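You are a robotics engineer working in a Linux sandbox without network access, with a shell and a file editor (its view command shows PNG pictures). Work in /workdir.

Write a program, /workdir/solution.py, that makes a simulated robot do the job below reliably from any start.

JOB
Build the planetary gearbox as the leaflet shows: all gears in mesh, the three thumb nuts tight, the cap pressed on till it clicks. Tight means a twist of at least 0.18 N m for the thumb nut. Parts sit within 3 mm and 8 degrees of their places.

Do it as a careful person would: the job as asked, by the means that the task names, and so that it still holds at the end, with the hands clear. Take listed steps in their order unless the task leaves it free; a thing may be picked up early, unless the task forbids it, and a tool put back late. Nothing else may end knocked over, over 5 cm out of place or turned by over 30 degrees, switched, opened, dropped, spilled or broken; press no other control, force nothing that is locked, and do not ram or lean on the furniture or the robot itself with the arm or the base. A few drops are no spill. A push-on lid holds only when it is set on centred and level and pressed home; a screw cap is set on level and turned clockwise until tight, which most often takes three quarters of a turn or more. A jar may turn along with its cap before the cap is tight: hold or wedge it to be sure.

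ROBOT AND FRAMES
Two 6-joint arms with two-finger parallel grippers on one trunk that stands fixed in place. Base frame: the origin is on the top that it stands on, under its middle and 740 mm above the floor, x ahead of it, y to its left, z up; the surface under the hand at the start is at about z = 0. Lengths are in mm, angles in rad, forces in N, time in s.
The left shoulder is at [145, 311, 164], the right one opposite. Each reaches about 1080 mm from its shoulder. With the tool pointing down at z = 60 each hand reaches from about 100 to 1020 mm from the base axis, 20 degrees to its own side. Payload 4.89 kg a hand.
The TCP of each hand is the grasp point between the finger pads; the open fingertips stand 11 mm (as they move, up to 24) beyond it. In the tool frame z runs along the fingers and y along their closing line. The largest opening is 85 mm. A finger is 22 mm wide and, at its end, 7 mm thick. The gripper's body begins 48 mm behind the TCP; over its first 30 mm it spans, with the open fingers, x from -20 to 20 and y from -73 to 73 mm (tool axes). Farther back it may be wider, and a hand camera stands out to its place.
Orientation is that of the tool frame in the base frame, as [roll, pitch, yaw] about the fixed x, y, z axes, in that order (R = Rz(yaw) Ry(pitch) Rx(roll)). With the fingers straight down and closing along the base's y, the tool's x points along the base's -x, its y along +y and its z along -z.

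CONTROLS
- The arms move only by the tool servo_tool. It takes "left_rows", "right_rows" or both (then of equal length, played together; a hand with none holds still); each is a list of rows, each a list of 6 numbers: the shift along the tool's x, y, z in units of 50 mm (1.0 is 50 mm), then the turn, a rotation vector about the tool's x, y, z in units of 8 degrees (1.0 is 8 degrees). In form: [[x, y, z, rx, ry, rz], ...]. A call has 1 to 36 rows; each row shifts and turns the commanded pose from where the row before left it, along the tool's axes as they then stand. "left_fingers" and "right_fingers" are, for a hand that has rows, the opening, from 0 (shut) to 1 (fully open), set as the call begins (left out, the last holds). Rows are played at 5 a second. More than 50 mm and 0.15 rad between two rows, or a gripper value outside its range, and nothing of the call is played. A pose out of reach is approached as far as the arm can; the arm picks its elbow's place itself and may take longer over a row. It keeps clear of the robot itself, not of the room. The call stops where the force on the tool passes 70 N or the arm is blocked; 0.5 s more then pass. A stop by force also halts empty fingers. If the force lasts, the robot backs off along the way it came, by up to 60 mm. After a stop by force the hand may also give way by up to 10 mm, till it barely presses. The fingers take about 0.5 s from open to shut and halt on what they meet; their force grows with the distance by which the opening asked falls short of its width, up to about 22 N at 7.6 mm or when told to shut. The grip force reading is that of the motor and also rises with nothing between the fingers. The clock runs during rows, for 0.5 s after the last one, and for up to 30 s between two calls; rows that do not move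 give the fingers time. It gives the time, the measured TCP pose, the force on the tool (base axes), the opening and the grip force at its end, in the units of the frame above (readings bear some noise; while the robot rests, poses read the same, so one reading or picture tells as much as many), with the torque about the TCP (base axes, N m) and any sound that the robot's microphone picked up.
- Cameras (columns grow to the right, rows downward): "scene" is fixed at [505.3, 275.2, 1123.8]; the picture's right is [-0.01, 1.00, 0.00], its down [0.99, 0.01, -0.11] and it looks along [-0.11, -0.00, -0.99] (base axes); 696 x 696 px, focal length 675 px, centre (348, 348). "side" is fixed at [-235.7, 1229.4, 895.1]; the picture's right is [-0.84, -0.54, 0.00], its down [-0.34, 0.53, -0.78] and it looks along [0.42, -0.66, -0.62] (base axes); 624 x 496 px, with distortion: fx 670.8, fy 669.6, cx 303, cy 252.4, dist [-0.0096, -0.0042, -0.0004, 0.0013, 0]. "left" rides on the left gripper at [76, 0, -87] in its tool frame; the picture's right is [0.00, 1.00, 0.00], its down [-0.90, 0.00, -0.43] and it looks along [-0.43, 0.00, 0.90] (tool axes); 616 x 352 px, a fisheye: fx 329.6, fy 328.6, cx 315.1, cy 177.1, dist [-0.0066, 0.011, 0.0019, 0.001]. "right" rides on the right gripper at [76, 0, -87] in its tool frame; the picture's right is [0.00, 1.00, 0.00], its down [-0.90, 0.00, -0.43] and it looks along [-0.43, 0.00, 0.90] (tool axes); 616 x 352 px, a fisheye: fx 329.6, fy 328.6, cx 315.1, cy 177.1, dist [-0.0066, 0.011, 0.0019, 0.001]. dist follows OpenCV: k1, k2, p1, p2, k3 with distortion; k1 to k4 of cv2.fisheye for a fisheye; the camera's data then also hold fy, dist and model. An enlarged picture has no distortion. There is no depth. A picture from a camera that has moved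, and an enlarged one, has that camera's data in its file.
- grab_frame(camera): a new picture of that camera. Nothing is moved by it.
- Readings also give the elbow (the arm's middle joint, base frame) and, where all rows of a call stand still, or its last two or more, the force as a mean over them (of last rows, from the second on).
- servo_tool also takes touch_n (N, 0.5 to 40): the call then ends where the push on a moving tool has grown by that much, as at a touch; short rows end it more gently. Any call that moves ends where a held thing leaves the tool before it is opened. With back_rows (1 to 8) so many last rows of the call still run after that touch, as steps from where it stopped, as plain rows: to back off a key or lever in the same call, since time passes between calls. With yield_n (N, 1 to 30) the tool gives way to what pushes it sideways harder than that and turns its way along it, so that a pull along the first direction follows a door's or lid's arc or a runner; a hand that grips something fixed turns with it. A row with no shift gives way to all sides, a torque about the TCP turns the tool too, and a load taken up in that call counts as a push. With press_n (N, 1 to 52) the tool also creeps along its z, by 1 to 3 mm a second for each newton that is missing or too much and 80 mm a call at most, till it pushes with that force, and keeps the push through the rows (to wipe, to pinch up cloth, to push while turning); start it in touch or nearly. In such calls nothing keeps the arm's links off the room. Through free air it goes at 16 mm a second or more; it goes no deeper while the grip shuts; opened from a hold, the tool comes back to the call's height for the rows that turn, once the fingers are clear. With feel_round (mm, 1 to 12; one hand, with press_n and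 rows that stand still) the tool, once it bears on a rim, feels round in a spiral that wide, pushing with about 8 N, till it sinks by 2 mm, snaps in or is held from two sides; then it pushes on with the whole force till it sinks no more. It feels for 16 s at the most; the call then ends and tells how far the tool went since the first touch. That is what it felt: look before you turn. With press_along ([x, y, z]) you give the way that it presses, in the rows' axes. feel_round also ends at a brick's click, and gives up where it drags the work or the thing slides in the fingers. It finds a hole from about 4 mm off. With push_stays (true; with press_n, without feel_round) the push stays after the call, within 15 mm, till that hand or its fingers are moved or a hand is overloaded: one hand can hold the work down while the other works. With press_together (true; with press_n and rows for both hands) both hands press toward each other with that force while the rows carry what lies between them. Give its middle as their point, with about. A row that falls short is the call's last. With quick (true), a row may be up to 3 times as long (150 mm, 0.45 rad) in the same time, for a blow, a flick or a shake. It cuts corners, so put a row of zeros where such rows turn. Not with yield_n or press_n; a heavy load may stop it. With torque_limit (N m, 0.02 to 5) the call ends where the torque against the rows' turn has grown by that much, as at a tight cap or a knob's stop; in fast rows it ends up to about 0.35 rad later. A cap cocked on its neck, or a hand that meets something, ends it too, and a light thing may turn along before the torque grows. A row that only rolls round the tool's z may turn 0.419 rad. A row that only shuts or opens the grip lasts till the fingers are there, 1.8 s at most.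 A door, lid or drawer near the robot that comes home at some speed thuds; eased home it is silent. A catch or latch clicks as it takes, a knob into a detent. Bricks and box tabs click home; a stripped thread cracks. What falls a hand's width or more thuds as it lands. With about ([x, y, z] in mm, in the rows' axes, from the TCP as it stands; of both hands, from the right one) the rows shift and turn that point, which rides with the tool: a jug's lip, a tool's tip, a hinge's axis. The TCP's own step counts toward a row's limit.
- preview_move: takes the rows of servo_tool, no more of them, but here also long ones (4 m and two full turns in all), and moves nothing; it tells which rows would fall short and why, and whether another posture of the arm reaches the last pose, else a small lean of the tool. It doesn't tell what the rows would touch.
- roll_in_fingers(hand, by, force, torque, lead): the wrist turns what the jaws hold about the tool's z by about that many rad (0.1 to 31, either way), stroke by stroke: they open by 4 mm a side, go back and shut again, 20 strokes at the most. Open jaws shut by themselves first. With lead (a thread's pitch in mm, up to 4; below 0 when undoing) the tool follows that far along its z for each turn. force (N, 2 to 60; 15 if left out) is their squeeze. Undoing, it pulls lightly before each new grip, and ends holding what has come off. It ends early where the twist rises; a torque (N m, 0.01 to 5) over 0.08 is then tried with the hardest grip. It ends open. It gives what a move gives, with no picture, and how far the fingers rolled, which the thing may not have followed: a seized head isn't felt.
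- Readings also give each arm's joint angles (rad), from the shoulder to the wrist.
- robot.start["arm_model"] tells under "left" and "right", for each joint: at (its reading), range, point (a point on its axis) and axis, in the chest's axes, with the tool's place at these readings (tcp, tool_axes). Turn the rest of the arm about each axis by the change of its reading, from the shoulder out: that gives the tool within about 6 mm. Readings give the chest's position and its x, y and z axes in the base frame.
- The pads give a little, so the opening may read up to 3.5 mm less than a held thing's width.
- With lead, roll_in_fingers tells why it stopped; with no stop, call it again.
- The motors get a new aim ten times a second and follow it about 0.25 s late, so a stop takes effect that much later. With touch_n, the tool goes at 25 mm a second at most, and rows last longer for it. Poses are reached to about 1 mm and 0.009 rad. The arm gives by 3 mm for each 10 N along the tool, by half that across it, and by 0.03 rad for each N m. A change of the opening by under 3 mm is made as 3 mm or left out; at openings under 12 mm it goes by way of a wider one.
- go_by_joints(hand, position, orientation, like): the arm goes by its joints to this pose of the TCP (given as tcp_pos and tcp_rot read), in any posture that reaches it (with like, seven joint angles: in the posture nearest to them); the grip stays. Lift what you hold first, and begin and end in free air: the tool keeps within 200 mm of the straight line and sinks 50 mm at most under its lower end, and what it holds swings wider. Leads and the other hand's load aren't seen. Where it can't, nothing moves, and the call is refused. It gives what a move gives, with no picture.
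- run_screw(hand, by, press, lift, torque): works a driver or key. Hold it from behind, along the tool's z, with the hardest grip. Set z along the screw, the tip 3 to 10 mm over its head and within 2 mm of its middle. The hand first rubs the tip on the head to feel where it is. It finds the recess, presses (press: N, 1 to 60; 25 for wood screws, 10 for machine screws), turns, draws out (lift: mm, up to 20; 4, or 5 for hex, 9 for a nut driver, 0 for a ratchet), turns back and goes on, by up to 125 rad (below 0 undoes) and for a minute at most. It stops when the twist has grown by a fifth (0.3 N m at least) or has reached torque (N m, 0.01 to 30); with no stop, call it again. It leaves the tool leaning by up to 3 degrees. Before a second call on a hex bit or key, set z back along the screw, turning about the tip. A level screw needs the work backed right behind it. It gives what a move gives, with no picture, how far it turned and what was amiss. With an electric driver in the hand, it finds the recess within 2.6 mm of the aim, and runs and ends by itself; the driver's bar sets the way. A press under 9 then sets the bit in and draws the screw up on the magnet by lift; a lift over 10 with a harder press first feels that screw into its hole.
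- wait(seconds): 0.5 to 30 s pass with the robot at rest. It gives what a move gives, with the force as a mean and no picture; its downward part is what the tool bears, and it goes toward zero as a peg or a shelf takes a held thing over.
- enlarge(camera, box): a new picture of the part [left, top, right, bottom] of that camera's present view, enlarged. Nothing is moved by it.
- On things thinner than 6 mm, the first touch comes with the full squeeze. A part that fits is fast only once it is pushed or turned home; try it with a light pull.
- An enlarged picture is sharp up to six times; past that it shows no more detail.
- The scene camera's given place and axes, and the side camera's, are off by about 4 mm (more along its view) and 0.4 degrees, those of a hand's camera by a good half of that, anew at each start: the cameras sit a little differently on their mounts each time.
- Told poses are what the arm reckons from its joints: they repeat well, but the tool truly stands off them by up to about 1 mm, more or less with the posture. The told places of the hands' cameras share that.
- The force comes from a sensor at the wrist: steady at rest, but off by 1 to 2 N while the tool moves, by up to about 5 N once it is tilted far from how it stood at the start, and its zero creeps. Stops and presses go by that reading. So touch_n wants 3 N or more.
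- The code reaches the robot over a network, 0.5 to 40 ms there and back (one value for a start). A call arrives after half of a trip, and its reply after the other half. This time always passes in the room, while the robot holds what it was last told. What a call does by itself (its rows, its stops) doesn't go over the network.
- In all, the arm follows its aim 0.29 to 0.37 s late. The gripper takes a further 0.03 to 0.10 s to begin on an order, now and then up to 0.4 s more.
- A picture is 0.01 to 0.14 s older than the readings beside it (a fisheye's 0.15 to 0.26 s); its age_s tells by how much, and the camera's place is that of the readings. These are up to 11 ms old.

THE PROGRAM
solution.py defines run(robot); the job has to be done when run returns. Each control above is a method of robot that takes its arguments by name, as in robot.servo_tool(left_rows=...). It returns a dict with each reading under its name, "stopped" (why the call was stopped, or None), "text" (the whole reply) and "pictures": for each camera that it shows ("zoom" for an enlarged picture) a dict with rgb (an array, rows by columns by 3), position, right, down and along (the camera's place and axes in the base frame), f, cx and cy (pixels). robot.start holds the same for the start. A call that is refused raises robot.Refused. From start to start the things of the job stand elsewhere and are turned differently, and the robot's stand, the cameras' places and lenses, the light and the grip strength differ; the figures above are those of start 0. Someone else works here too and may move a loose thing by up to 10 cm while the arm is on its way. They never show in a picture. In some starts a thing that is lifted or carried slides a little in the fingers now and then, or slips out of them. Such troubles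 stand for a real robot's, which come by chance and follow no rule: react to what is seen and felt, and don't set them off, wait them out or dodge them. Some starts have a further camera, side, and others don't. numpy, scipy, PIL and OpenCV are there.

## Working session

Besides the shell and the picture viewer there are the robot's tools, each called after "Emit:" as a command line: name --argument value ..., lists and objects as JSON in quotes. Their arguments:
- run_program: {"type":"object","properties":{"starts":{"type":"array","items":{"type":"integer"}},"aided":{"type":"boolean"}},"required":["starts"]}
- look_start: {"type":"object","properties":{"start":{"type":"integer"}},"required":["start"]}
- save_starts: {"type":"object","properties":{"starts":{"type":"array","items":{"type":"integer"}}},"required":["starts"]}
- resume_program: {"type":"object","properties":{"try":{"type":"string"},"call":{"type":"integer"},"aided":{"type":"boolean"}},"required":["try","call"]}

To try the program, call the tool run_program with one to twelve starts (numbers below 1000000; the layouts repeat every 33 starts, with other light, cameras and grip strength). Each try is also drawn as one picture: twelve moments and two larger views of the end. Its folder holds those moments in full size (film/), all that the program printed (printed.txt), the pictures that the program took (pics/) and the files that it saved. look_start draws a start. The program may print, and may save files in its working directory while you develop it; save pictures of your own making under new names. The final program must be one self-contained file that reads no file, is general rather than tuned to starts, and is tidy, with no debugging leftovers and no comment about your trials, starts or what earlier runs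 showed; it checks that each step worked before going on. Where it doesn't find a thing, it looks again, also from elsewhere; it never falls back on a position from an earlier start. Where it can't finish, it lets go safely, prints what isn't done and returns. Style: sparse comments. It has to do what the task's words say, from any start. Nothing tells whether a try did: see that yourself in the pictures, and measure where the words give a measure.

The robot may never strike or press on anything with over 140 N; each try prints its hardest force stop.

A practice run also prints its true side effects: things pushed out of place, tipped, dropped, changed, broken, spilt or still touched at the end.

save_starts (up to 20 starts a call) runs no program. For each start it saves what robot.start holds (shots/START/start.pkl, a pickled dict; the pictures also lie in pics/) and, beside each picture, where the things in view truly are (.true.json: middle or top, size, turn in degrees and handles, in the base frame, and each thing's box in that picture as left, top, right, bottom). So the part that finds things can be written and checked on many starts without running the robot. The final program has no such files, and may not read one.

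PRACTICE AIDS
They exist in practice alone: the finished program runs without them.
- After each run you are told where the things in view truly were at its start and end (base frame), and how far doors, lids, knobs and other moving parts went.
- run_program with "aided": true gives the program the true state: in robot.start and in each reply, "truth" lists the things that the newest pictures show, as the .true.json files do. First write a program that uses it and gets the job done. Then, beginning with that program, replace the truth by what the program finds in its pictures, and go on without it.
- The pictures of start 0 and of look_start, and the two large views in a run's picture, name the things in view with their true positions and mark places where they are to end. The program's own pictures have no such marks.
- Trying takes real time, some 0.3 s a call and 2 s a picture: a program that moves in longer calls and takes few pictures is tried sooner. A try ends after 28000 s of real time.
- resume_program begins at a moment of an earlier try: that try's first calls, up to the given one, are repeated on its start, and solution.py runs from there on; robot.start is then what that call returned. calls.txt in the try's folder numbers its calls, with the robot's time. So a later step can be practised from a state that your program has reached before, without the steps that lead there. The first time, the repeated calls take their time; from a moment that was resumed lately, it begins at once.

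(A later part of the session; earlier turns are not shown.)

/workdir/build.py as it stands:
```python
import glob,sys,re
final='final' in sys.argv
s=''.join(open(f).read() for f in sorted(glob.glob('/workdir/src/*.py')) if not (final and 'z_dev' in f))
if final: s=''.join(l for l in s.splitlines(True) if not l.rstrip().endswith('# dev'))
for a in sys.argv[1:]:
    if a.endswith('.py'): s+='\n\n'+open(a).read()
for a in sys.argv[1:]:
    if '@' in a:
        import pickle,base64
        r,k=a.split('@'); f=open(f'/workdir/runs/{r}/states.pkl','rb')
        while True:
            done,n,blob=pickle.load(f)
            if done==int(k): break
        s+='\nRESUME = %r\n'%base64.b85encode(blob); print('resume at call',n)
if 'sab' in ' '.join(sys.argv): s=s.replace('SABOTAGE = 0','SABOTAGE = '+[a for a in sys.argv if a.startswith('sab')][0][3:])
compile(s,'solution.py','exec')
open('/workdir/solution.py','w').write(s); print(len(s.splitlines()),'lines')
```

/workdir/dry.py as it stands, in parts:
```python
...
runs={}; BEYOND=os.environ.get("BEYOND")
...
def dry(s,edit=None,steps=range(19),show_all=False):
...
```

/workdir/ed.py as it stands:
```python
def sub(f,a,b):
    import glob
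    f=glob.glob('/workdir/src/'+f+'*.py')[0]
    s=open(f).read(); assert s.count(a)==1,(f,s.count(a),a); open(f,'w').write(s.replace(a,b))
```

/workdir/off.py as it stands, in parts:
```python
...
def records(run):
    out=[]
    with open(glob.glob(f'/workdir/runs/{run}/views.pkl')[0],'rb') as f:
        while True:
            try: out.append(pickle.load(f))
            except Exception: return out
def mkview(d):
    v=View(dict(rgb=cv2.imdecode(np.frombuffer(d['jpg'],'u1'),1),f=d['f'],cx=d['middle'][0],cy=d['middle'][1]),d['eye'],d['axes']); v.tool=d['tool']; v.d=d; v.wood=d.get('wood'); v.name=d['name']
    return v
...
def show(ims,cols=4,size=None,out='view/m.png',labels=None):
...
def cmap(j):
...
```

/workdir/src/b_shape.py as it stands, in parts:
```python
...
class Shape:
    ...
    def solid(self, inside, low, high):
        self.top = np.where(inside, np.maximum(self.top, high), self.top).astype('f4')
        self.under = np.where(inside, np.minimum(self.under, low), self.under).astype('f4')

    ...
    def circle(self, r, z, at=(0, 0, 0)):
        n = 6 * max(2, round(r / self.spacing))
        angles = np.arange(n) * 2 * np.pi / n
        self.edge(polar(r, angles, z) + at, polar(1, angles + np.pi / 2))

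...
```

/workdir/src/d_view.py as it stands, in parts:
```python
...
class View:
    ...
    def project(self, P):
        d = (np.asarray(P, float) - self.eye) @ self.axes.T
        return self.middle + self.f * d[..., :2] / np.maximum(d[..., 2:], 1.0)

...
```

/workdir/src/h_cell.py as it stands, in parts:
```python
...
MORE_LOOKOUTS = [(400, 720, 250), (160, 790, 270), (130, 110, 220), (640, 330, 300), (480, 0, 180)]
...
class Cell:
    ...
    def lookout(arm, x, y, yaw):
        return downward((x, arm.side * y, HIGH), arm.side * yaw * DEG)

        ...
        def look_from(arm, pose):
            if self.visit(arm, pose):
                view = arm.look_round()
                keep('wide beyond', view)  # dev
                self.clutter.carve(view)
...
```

```bash
cd /workdir && python3 build.py && (python3 dry.py 8 11 22 15 > /tmp/d1.txt 2>&1 & python3 dry.py 4 26 28 18 > /tmp/d2.txt 2>&1; wait; cat /tmp/d1.txt /tmp/d2.txt | cut -c1-1500); cat off.py
```

```text
1932 lines
8 24s 7:park left 0.7 [527. 469. 390.] | 7:TROUBLE the left arm cannot make room | 7:park left 2.29 [507. 565. 390.] | 7:TROUBLE the left arm cannot make room | 7:park left 0.91 [631. 605. 390.] | 7:TROUBLE the left arm cannot make room | 7:park left 2.33 [507. 565. 390.] | 7:TROUBLE the left arm cannot make room | 7:park left 1.2 [631. 605. 390.] | 7:TROUBLE the left arm cannot make room | 7:park left 3.99 [507. 565. 390.] | 7:TROUBLE the left arm cannot make room | 7:park left 3.99 [507. 565. 390.] | 7:TROUBLE the left arm cannot make room | 7:TROUBLE the left arm cannot make room | FAILED 7 Hopeless(NoWay('the left arm cannot make room'))
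11 11s 7:park left 1.0 [251. 849. 390.] | 7:TROUBLE the left arm cannot make room | 10:bring out planet right 1.01 [-12.  46.   0.]
22 20s 0:bring out bearing left 0.26 [31. -8.  0.] | 1:bring out output carrier right 0.3 [32. -0.  0.] | 9:park right 0.93 [ 467. -185.  390.] | 9:TROUBLE the right arm cannot make room | 9:park right 2.41 [ 580. -120.  390.] | 9:TROUBLE the right arm cannot make room | 9:park right 1.35 [ 580. -120.  390.] | 9:TROUBLE the right arm cannot make room | 10:park right 1.35 [ 580. -120.  390.] | 10:TROUBLE the right arm cannot make room | 10:bring out planet right 0.2 [-31.   8.   0.] | 13:bring out bearing left 0.52 [ 16. -28.   0.] | 18:TROUBLE the left arm has no clear way x4 | 18:bring out cap right 0.13 [-16.   0.   0.]
15 11s 11:park right 0.72 [ 580. -120.  390.] | 11:TROUBLE the right arm cannot make room | 11:park right 0.42 [ 467. -655.  390.] | 13:bring out bearing left 0.3 [ 28. -16.   0.]
4 12s 0:bring out bearing left 0.1 [14. -8.  0.] | 13:bring out bearing left 0.35 [  8. -31.   0.] | 17:park right 1.39 [-184. -968.  390.] | 17:TROUBLE the right arm cannot make room | 17:bring out crank right 0.43 [ -0. -48.   0.]
26 17s 8:bring out planet left 0.31 [-14.   8.   0.] | 9:bring out planet right 0.17 [ -8. -14.   0.] | 10:bring out planet right 0.13 [14.  8. -0.] | 15:park right 0.61 [-184. -968.  390.] | 15:TROUBLE the right arm cannot make room | 15:park right 1.13 [ 467. -185.  390.] | 15:TROUBLE the right arm cannot make room | 15:park right 1.02 [-184. -968.  390.] | 15:TROUBLE the right arm cannot make room | 15:park right 0.68 [ 467. -185.  390.] | 15:park right 0.43 None | 16:bring out nut right 0.08 [15. -6.  0.] | 17:bring out crank right 0.23 [28. 16. -0.]
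28 10s 13:bring out bearing left 0.33 [31. -8.  0.]
18 12s 0:bring out bearing left 0.58 [32. -0.  0.] | 7:bring out ring left 0.15 [-8. 14.  0.] | 7:travel left [171. -31. 110.] yaw 150.0 extra 0.34 55 | 13:bring out bearing left 1.07 [ 23. -23.   0.]
import os,glob,json
os.environ['OFFLINE']='1'
exec(''.join(open(f).read() for f in sorted(glob.glob('/workdir/src/*.py'))))
from PIL import Image, ImageDraw
def records(run):
    out=[]
    with open(glob.glob(f'/workdir/runs/{run}/views.pkl')[0],'rb') as f:
        while True:
            try: out.append(pickle.load(f))
            except Exception: return out
def mkview(d):
    v=View(dict(rgb=cv2.imdecode(np.frombuffer(d['jpg'],'u1'),1),f=d['f'],cx=d['middle'][0],cy=d['middle'][1]),d['eye'],d['axes']); v.tool=d['tool']; v.d=d; v.wood=d.get('wood'); v.name=d['name']
    return v
def views(run): return [mkview(d) for d in records(run)]
NAMES={'gearbox base':('base',(0,-5.3)),'ring gear':('ring',(0,-6.75)),'output carrier':('output carrier',(0,7.5)),'middle carrier':('middle carrier',(0,7.5)),'planet gear':('planet',(0,0)),'sun gear':('sun',(0,0)),'gearbox lid':('lid',(0,-6.75)),'ball bearing':('bearing',(0,0)),'gearbox crank':('crank',(-16,0))}
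def truth(s):
    th={}
    for f in glob.glob(f'/workdir/shots/{s%33}/pics/*.true.json'):
        for t in json.load(open(f))['things']:
            k,o=NAMES[t['name']]; th[k,tuple(t['centre'])]=(k,upright((*t['centre'][:2],t['foot_top_z'][0]),t['yaw']*DEG)@frame((*o,0)))
    return list(th.values())
def show(ims,cols=4,size=None,out='view/m.png',labels=None):
    ims=[Image.fromarray(np.asarray(i)) if not isinstance(i,Image.Image) else i for i in ims]
    if size: ims=[i.resize((int(i.width*size/max(i.size)),int(i.height*size/max(i.size))),Image.LANCZOS) for i in ims]
    w=max(i.width for i in ims);h=max(i.height for i in ims); cols=min(cols,len(ims))
    W=Image.new('RGB',(w*cols,h*((len(ims)+cols-1)//cols)))
    for k,i in enumerate(ims):
        i=i.convert('RGB')
        if labels: ImageDraw.Draw(i).text((3,3),str(labels[k]),fill='magenta',font_size=15,stroke_width=1,stroke_fill='black')
        W.paste(i,(w*(k%cols),h*(k//cols)))
    W.save('/workdir/'+out)
def overlay(v,*items):
    im=v.rgb.copy()
    for kind,T in items:
        for u in v.project(apply(T,v.edges(SHAPES[kind],T)[0])): cv2.circle(im,(int(u[0]*8-4),int(u[1]*8-4)),10,(0,255,255),-1,cv2.LINE_AA,3)
    return im
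import zlib
class Fake:
    class Refused(Exception): pass
def job_at(run,k):
    global RESUME
    f=open(f'/workdir/runs/{run}/states.pkl','rb')
    while True:
        done,n,blob=pickle.load(f)
        if done==k: break
    r=Fake(); r.saved=pickle.loads(zlib.decompress(blob)); r.start=r.now=r.saved['start']
    j=Job(r); RESUME=1; restore(j); RESUME=None
    for a in j.arms: a.pose=a.goal
    return j
def cmap(j):
    j.clutter.gap(np.zeros((1,3))); s=j.clutter.field<=0
    h=(s*np.arange(1,31)).max(2); im=cv2.applyColorMap((h*11).clip(0,255).astype('u1'),cv2.COLORMAP_JET)[...,::-1].copy(); im[h==0]=30
    im=cv2.resize(im,None,fx=5,fy=5,interpolation=cv2.INTER_NEAREST)
    def px(p): return (int((p[1]+1120)/14*5+2),int((p[0]+80)/14*5+2))
    for t in j.things: cv2.circle(im,px(t.place),int(t.shape.radius/14*5),(255,255,255),1)
    for a in j.arms: cv2.circle(im,px(a.foot),27,(255,0,255),1)
    return im[::-1,::-1].copy()
```

```bash
cd /workdir && cat > t.py <<'E'
from dry import *
ims=[];L=[8,11,22,15,4,26]
for s in L:
    j=dry(s,steps=[])
    ims.append(cmap(j))
show(ims,2,labels=L)
E
python3 t.py
```

```text
8 0s 
11 0s 
22 0s 
15 0s 
4 0s 
26 0s 
```

View /workdir/view/m.png

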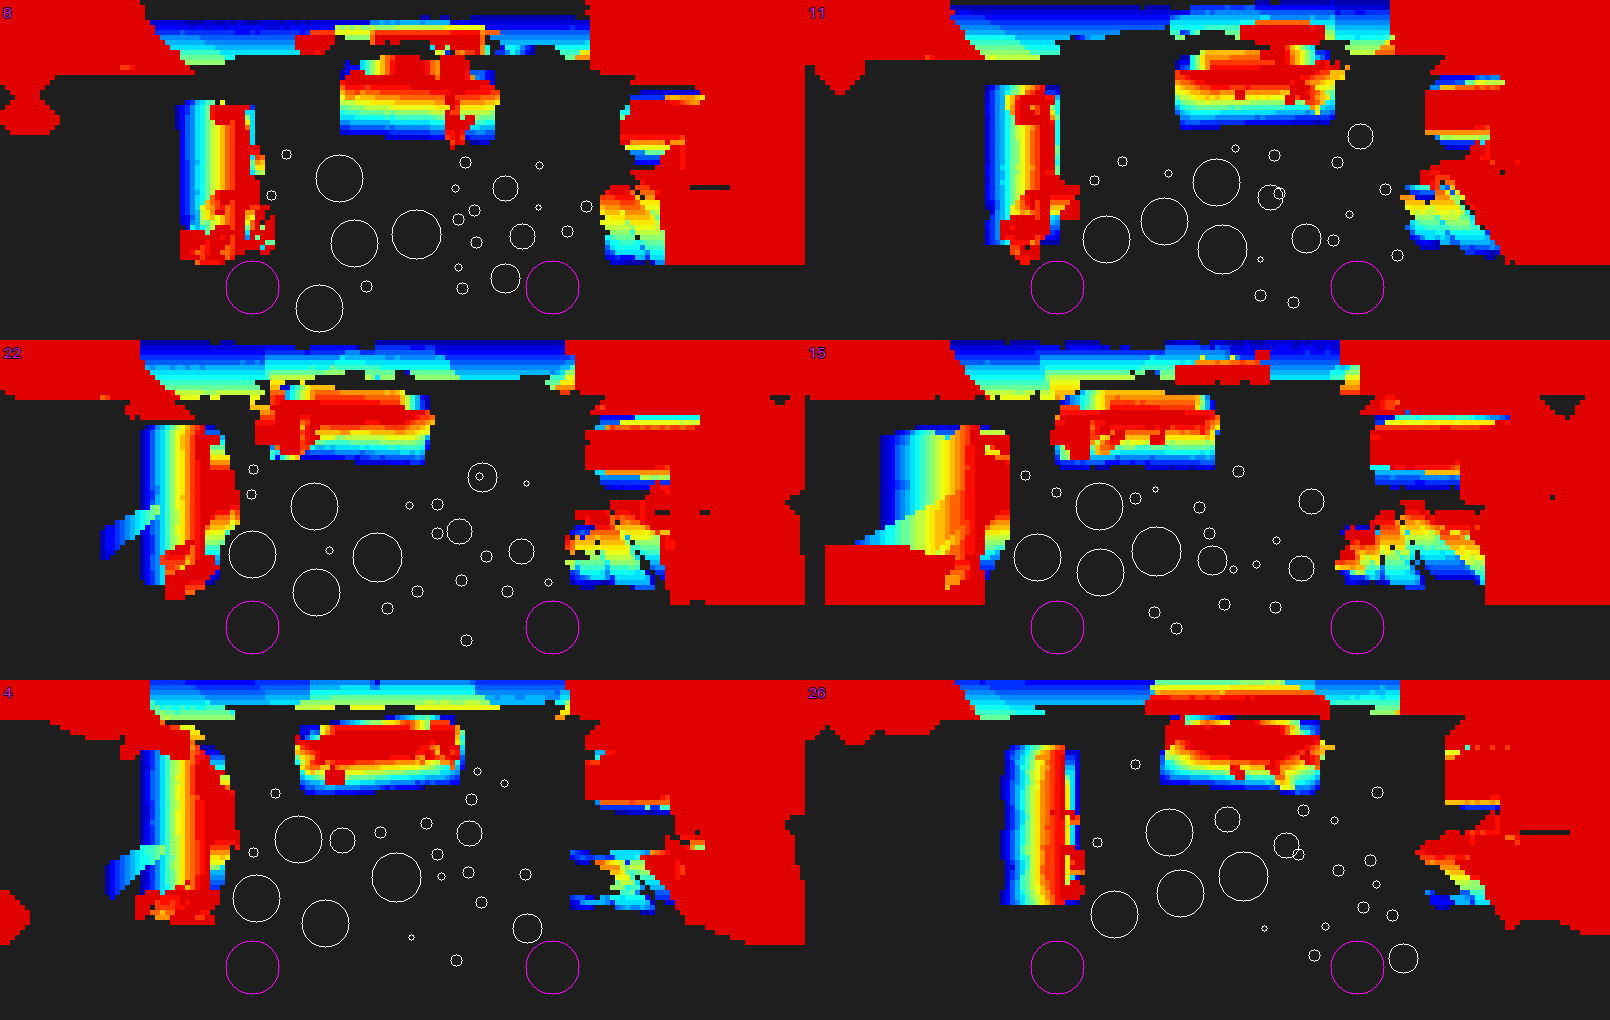

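```bash
cd /workdir && cat > t.py <<'E'
from dry import *
ims=[];lab=[]
print(runs[8])
for d in records(runs[8]):
    if d['name']=='calib': break
    if d['name'].startswith('wide'):
        v=mkview(d); im=v.rgb.copy()
        for z in (0,):
            for P in [(200,380,z),(200,420,z),(160,380,z),(260,380,z)]:
                u=v.project(np.array(P,float)); cv2.circle(im,(int(u[0]),int(u[1])),3,(255,0,255),-1)
        ims.append(im); lab.append(f"{d['n']} {d['name']}")
show(ims,3,size=560,labels=lab)
E
python3 t.py
```

```text
017_start8
```

View /workdir/view/m.png

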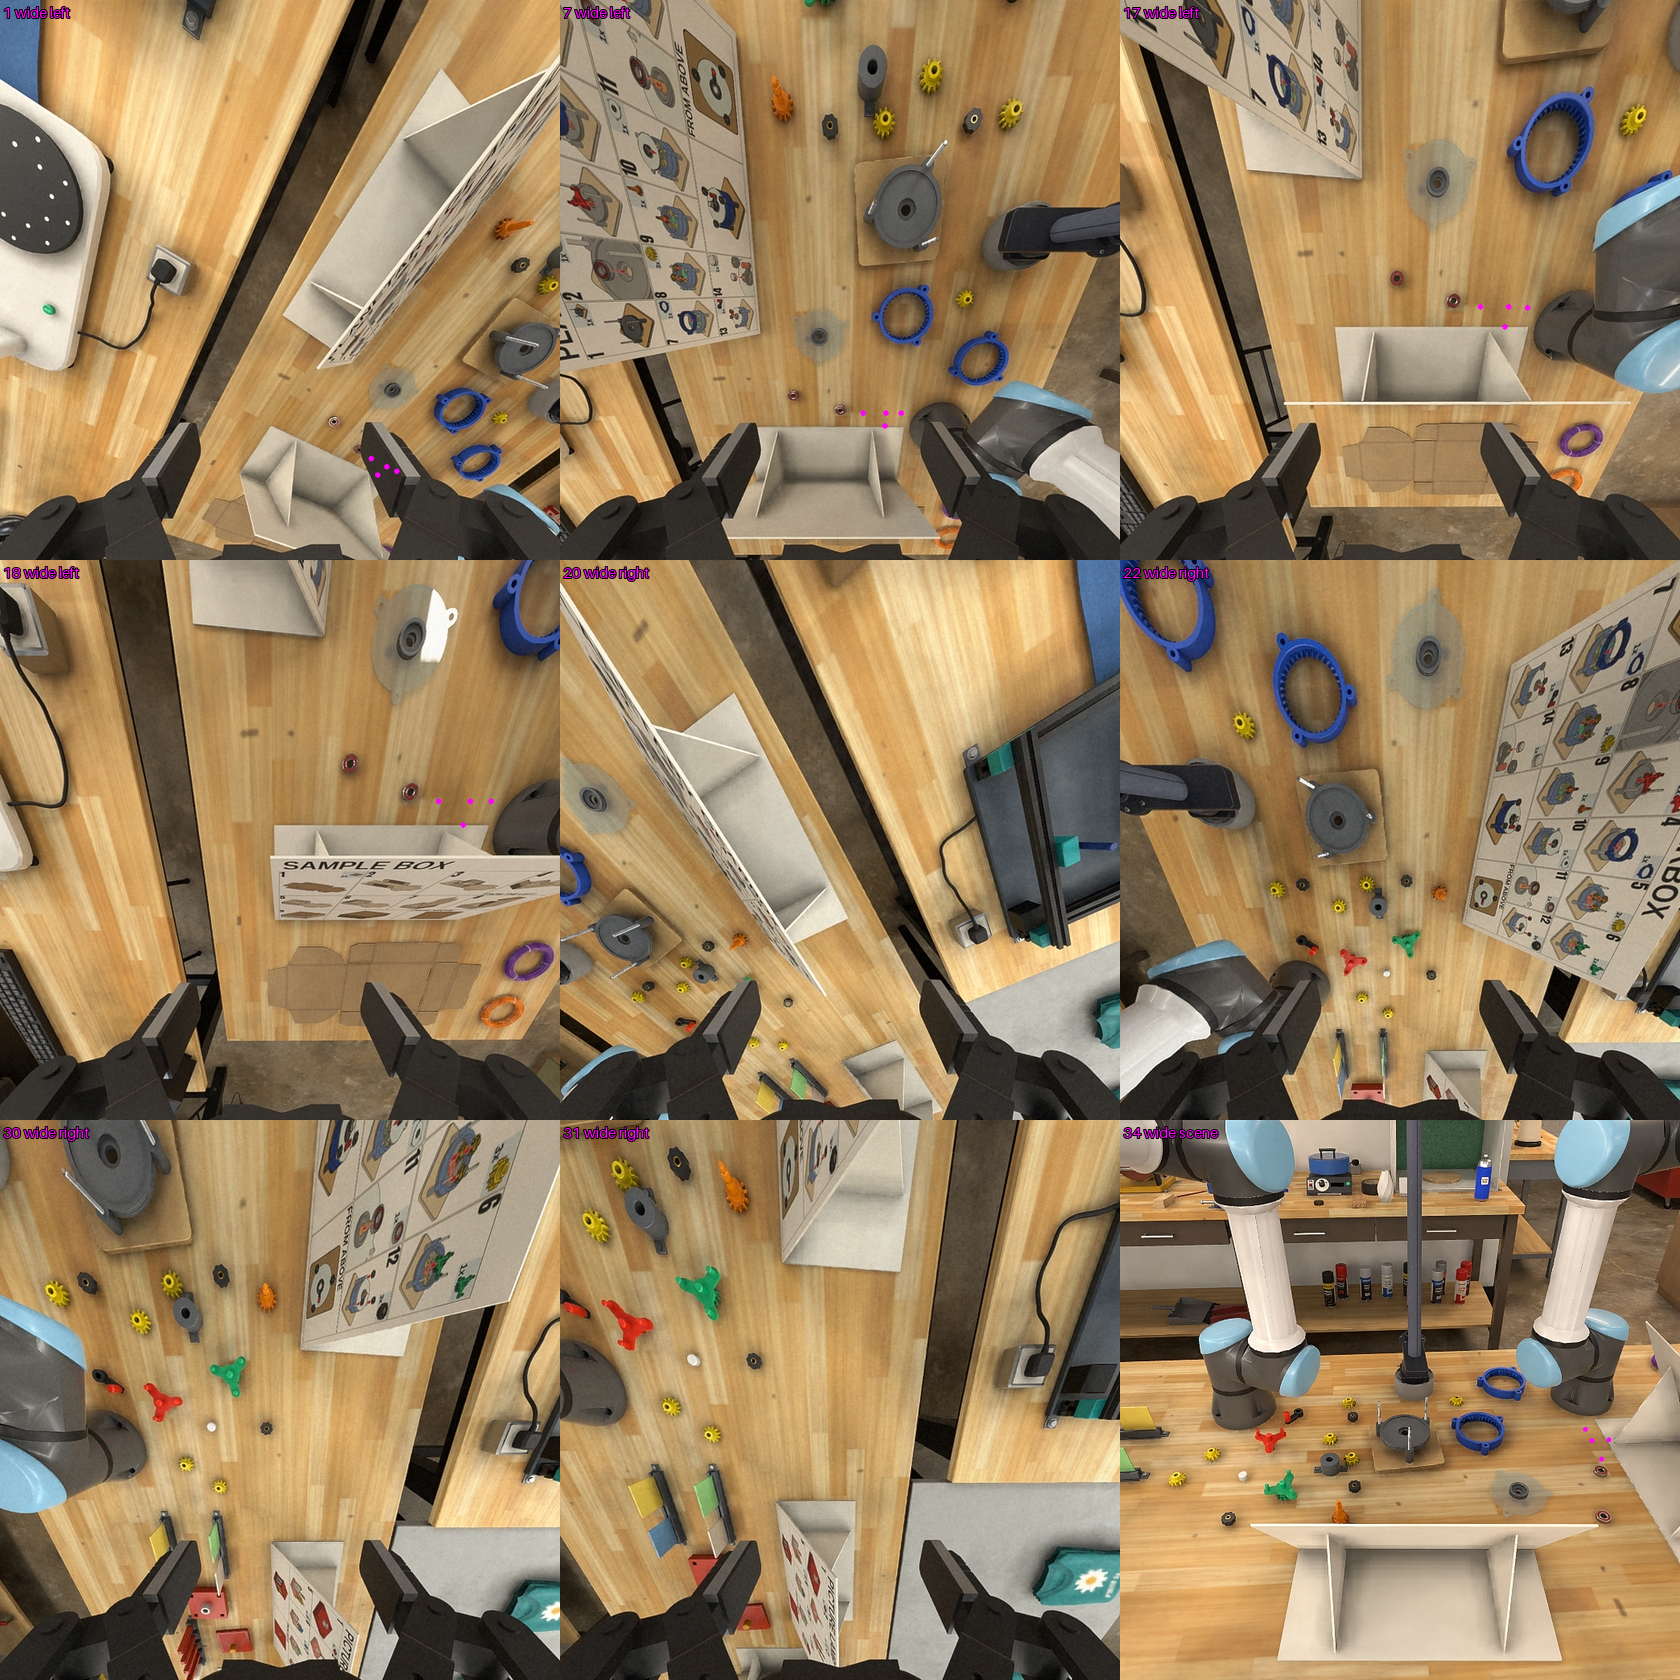

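```bash
cd /workdir && cat ed.py; cat > t.py <<'E'
from ed import sub
sub('g_', """            solid[..., 0] = ndimage.binary_opening(solid[..., 0], np.ones((2, 2)))
""", """            solid[..., 0] = ndimage.binary_opening(solid[..., 0], np.ones((2, 2)))
            solid &= ndimage.binary_dilation(solid[..., 0], iterations=2)[..., None]
""")
sub('h_', """        for arm in self.arms:
            look_from(arm, self.lookout(arm, *MORE_LOOKOUTS[0]))
""", """        for arm, spot in itertools.product(self.arms, MORE_LOOKOUTS[:2]):
            look_from(arm, self.lookout(arm, *spot))
""")
sub('h_', "MORE_LOOKOUTS = [(400, 720, 250),", "MORE_LOOKOUTS = [(320, 370, 180), (400, 720, 250),")
sub('j_', """                self.refused.append((arm.name, pose))
""", """                self.refused = [*self.refused[-7:], (arm.name, pose)]
""")
E
PYTHONPATH=. python3 t.py; sed -i '/g=ndimage.binary_dilation/d' dry.py; python3 build.py && (BEYOND=1 python3 dry.py 8 11 22 15 > /tmp/d1.txt 2>&1 & BEYOND=1 python3 dry.py 4 26 28 18 > /tmp/d2.txt 2>&1; wait; cat /tmp/d1.txt /tmp/d2.txt | cut -c1-1500)
```

```text
def sub(f,a,b):
    import glob
    f=glob.glob('/workdir/src/'+f+'*.py')[0]
    s=open(f).read(); assert s.count(a)==1,(f,s.count(a),a); open(f,'w').write(s.replace(a,b))
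1933 lines
   beyond left [320. 370.] 180 0.0 0.0
   beyond left [400. 720.] -110 1.85 0.0
   beyond right [ 320. -370.] -180 0.0 0.0
   beyond right [ 400. -720.] 110 0.0 0.0
   beyond left [224. 532.] -60 8.17 0.0
   beyond left [339. 490.] -60 0.11 0.0
8 16s 7:park left 2.13 [506. 821. 390.] | 7:TROUBLE the left arm cannot make room | 7:park left 0.57 [467. 655. 390.] | 10:bring out planet right 0.2 [-8. 31.  0.] | 13:bring out bearing left 0.49 [46. 12. -0.] | 17:bring out crank left 0.32 [-15.  -4.   0.]
   beyond left [320. 370.] 180 0.0 0.0
   beyond left [400. 720.] -110 0.0 0.0
   beyond right [ 320. -370.] -180 0.0 0.0
   beyond right [ 400. -720.] 110 0.0 0.0
11 12s 7:park left 1.0 [251. 849. 390.] | 7:TROUBLE the left arm cannot make room | 10:bring out planet right 0.69 [ 8. 31. -0.]
   beyond left [320. 370.] 180 0.0 0.0
   beyond left [400. 720.] -110 0.0 0.0
   beyond right [ 320. -370.] -180 0.0 0.0
   beyond right [ 400. -720.] 110 0.0 0.0
   beyond left [505. 609.] -90 0.0 0.0
   beyond left [433. 615.] -90 0.0 0.0
22 16s 0:bring out bearing left 0.12 [15. -4.  0.] | 1:bring out output carrier right 0.3 [32. -0.  0.] | 9:park right 0.82 [   60. -1020.   390.] | 9:TROUBLE the right arm cannot make room | 9:park right 1.16 [   60. -1020.   390.] | 9:TROUBLE the right arm cannot make room | 9:park right 1.35 [ 580. -120.  390.] | 9:TROUBLE the right arm cannot make room | 10:park right 0.69 [ 158. -880.  390.] | 10:TROUBLE the right arm cannot make room | 10:bring out planet right 0.2 [-31.   8.   0.] | 13:bring out bearing left 0.52 [ 24. -42.   0.]
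   beyond left [320. 370.] 180 0.0 0.0
   beyond left [400. 720.] -110 0.0 0.0
   beyond right [ 320. -370.] -180 0.0 0.0
   beyond right [ 400. -720.] 110 1.38 0.0
   beyond left [486. 701.] -90 0.0 0.0
15 11s 7:travel left [232. 118. 181.] yaw 122.55 extra 0.37 37 | 11:park right 0.72 [ 580. -120.  390.] | 11:TROUBLE the right arm cannot make room | 11:park right 0.38 [ 467. -655.  390.]
   beyond left [320. 370.] 180 0.0 0.0
   beyond left [400. 720.] -110 0.0 0.0
   beyond right [ 320. -370.] -180 0.0 0.0
   beyond right [ 400. -720.] 110 0.0 0.0
   beyond left [384. 608.] -90 0.0 0.0
4 15s 0:bring out bearing left 0.1 [14. -8.  0.] | 13:bring out bearing left 0.32 [16. -0.  0.] | 17:park right 1.39 [-184. -968.  390.] | 17:TROUBLE the right arm cannot make room | 17:bring out crank right 0.43 [ -0. -48.   0.]
   beyond left [320. 370.] 180 0.0 0.0
   beyond left [400. 720.] -110 0.0 0.0
   beyond right [ 320. -370.] -180 0.0 0.0
   beyond right [ 400. -720.] 110 0.0 0.0
26 18s 9:bring out planet left 0.31 [-14.   8.   0.] | 10:bring out planet right 0.12 [15.  4. -0.] | 15:park right 0.61 [-184. -968.  390.] | 15:TROUBLE the right arm cannot make room | 15:park right 1.13 [ 467. -185.  390.] | 15:TROUBLE the right arm cannot make room | 15:park right 1.02 [-184. -968.  390.] | 15:TROUBLE the right arm cannot make room | 15:park right 0.68 [ 467. -185.  390.] | 15:park right 0.43 None | 16:bring out nut right 0.08 [15. -6.  0.] | 17:bring out crank right 0.23 [28. 16. -0.]
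   beyond left [320. 370.] 180 0.0 0.0
   beyond left [400. 720.] -110 0.0 0.0
   beyond right [ 320. -370.] -180 0.0 0.0
   beyond right [ 400. -720.] 110 0.0 0.0
28 12s 13:bring out bearing left 0.33 [31. -8.  0.] | 17:bring out crank right 0.11 [ 0. -0.  0.]
   beyond left [320. 370.] 180 0.0 0.0
   beyond left [400. 720.] -110 0.0 0.0
   beyond right [ 320. -370.] -180 0.0 0.0
   beyond right [ 400. -720.] 110 0.0 0.0
   beyond left [398. 793.] -90 0.0 0.0
   beyond left [563. 770.] -90 0.0 0.0
18 13s 0:bring out bearing left 0.27 [32. -0.  0.] | 7:bring out ring left 0.07 [-8. 14.  0.] | 7:travel left [171. -31. 110.] yaw 150.0 extra 0.34 55 | 13:bring out bearing left 0.67 [ 16. -28.   0.]
```

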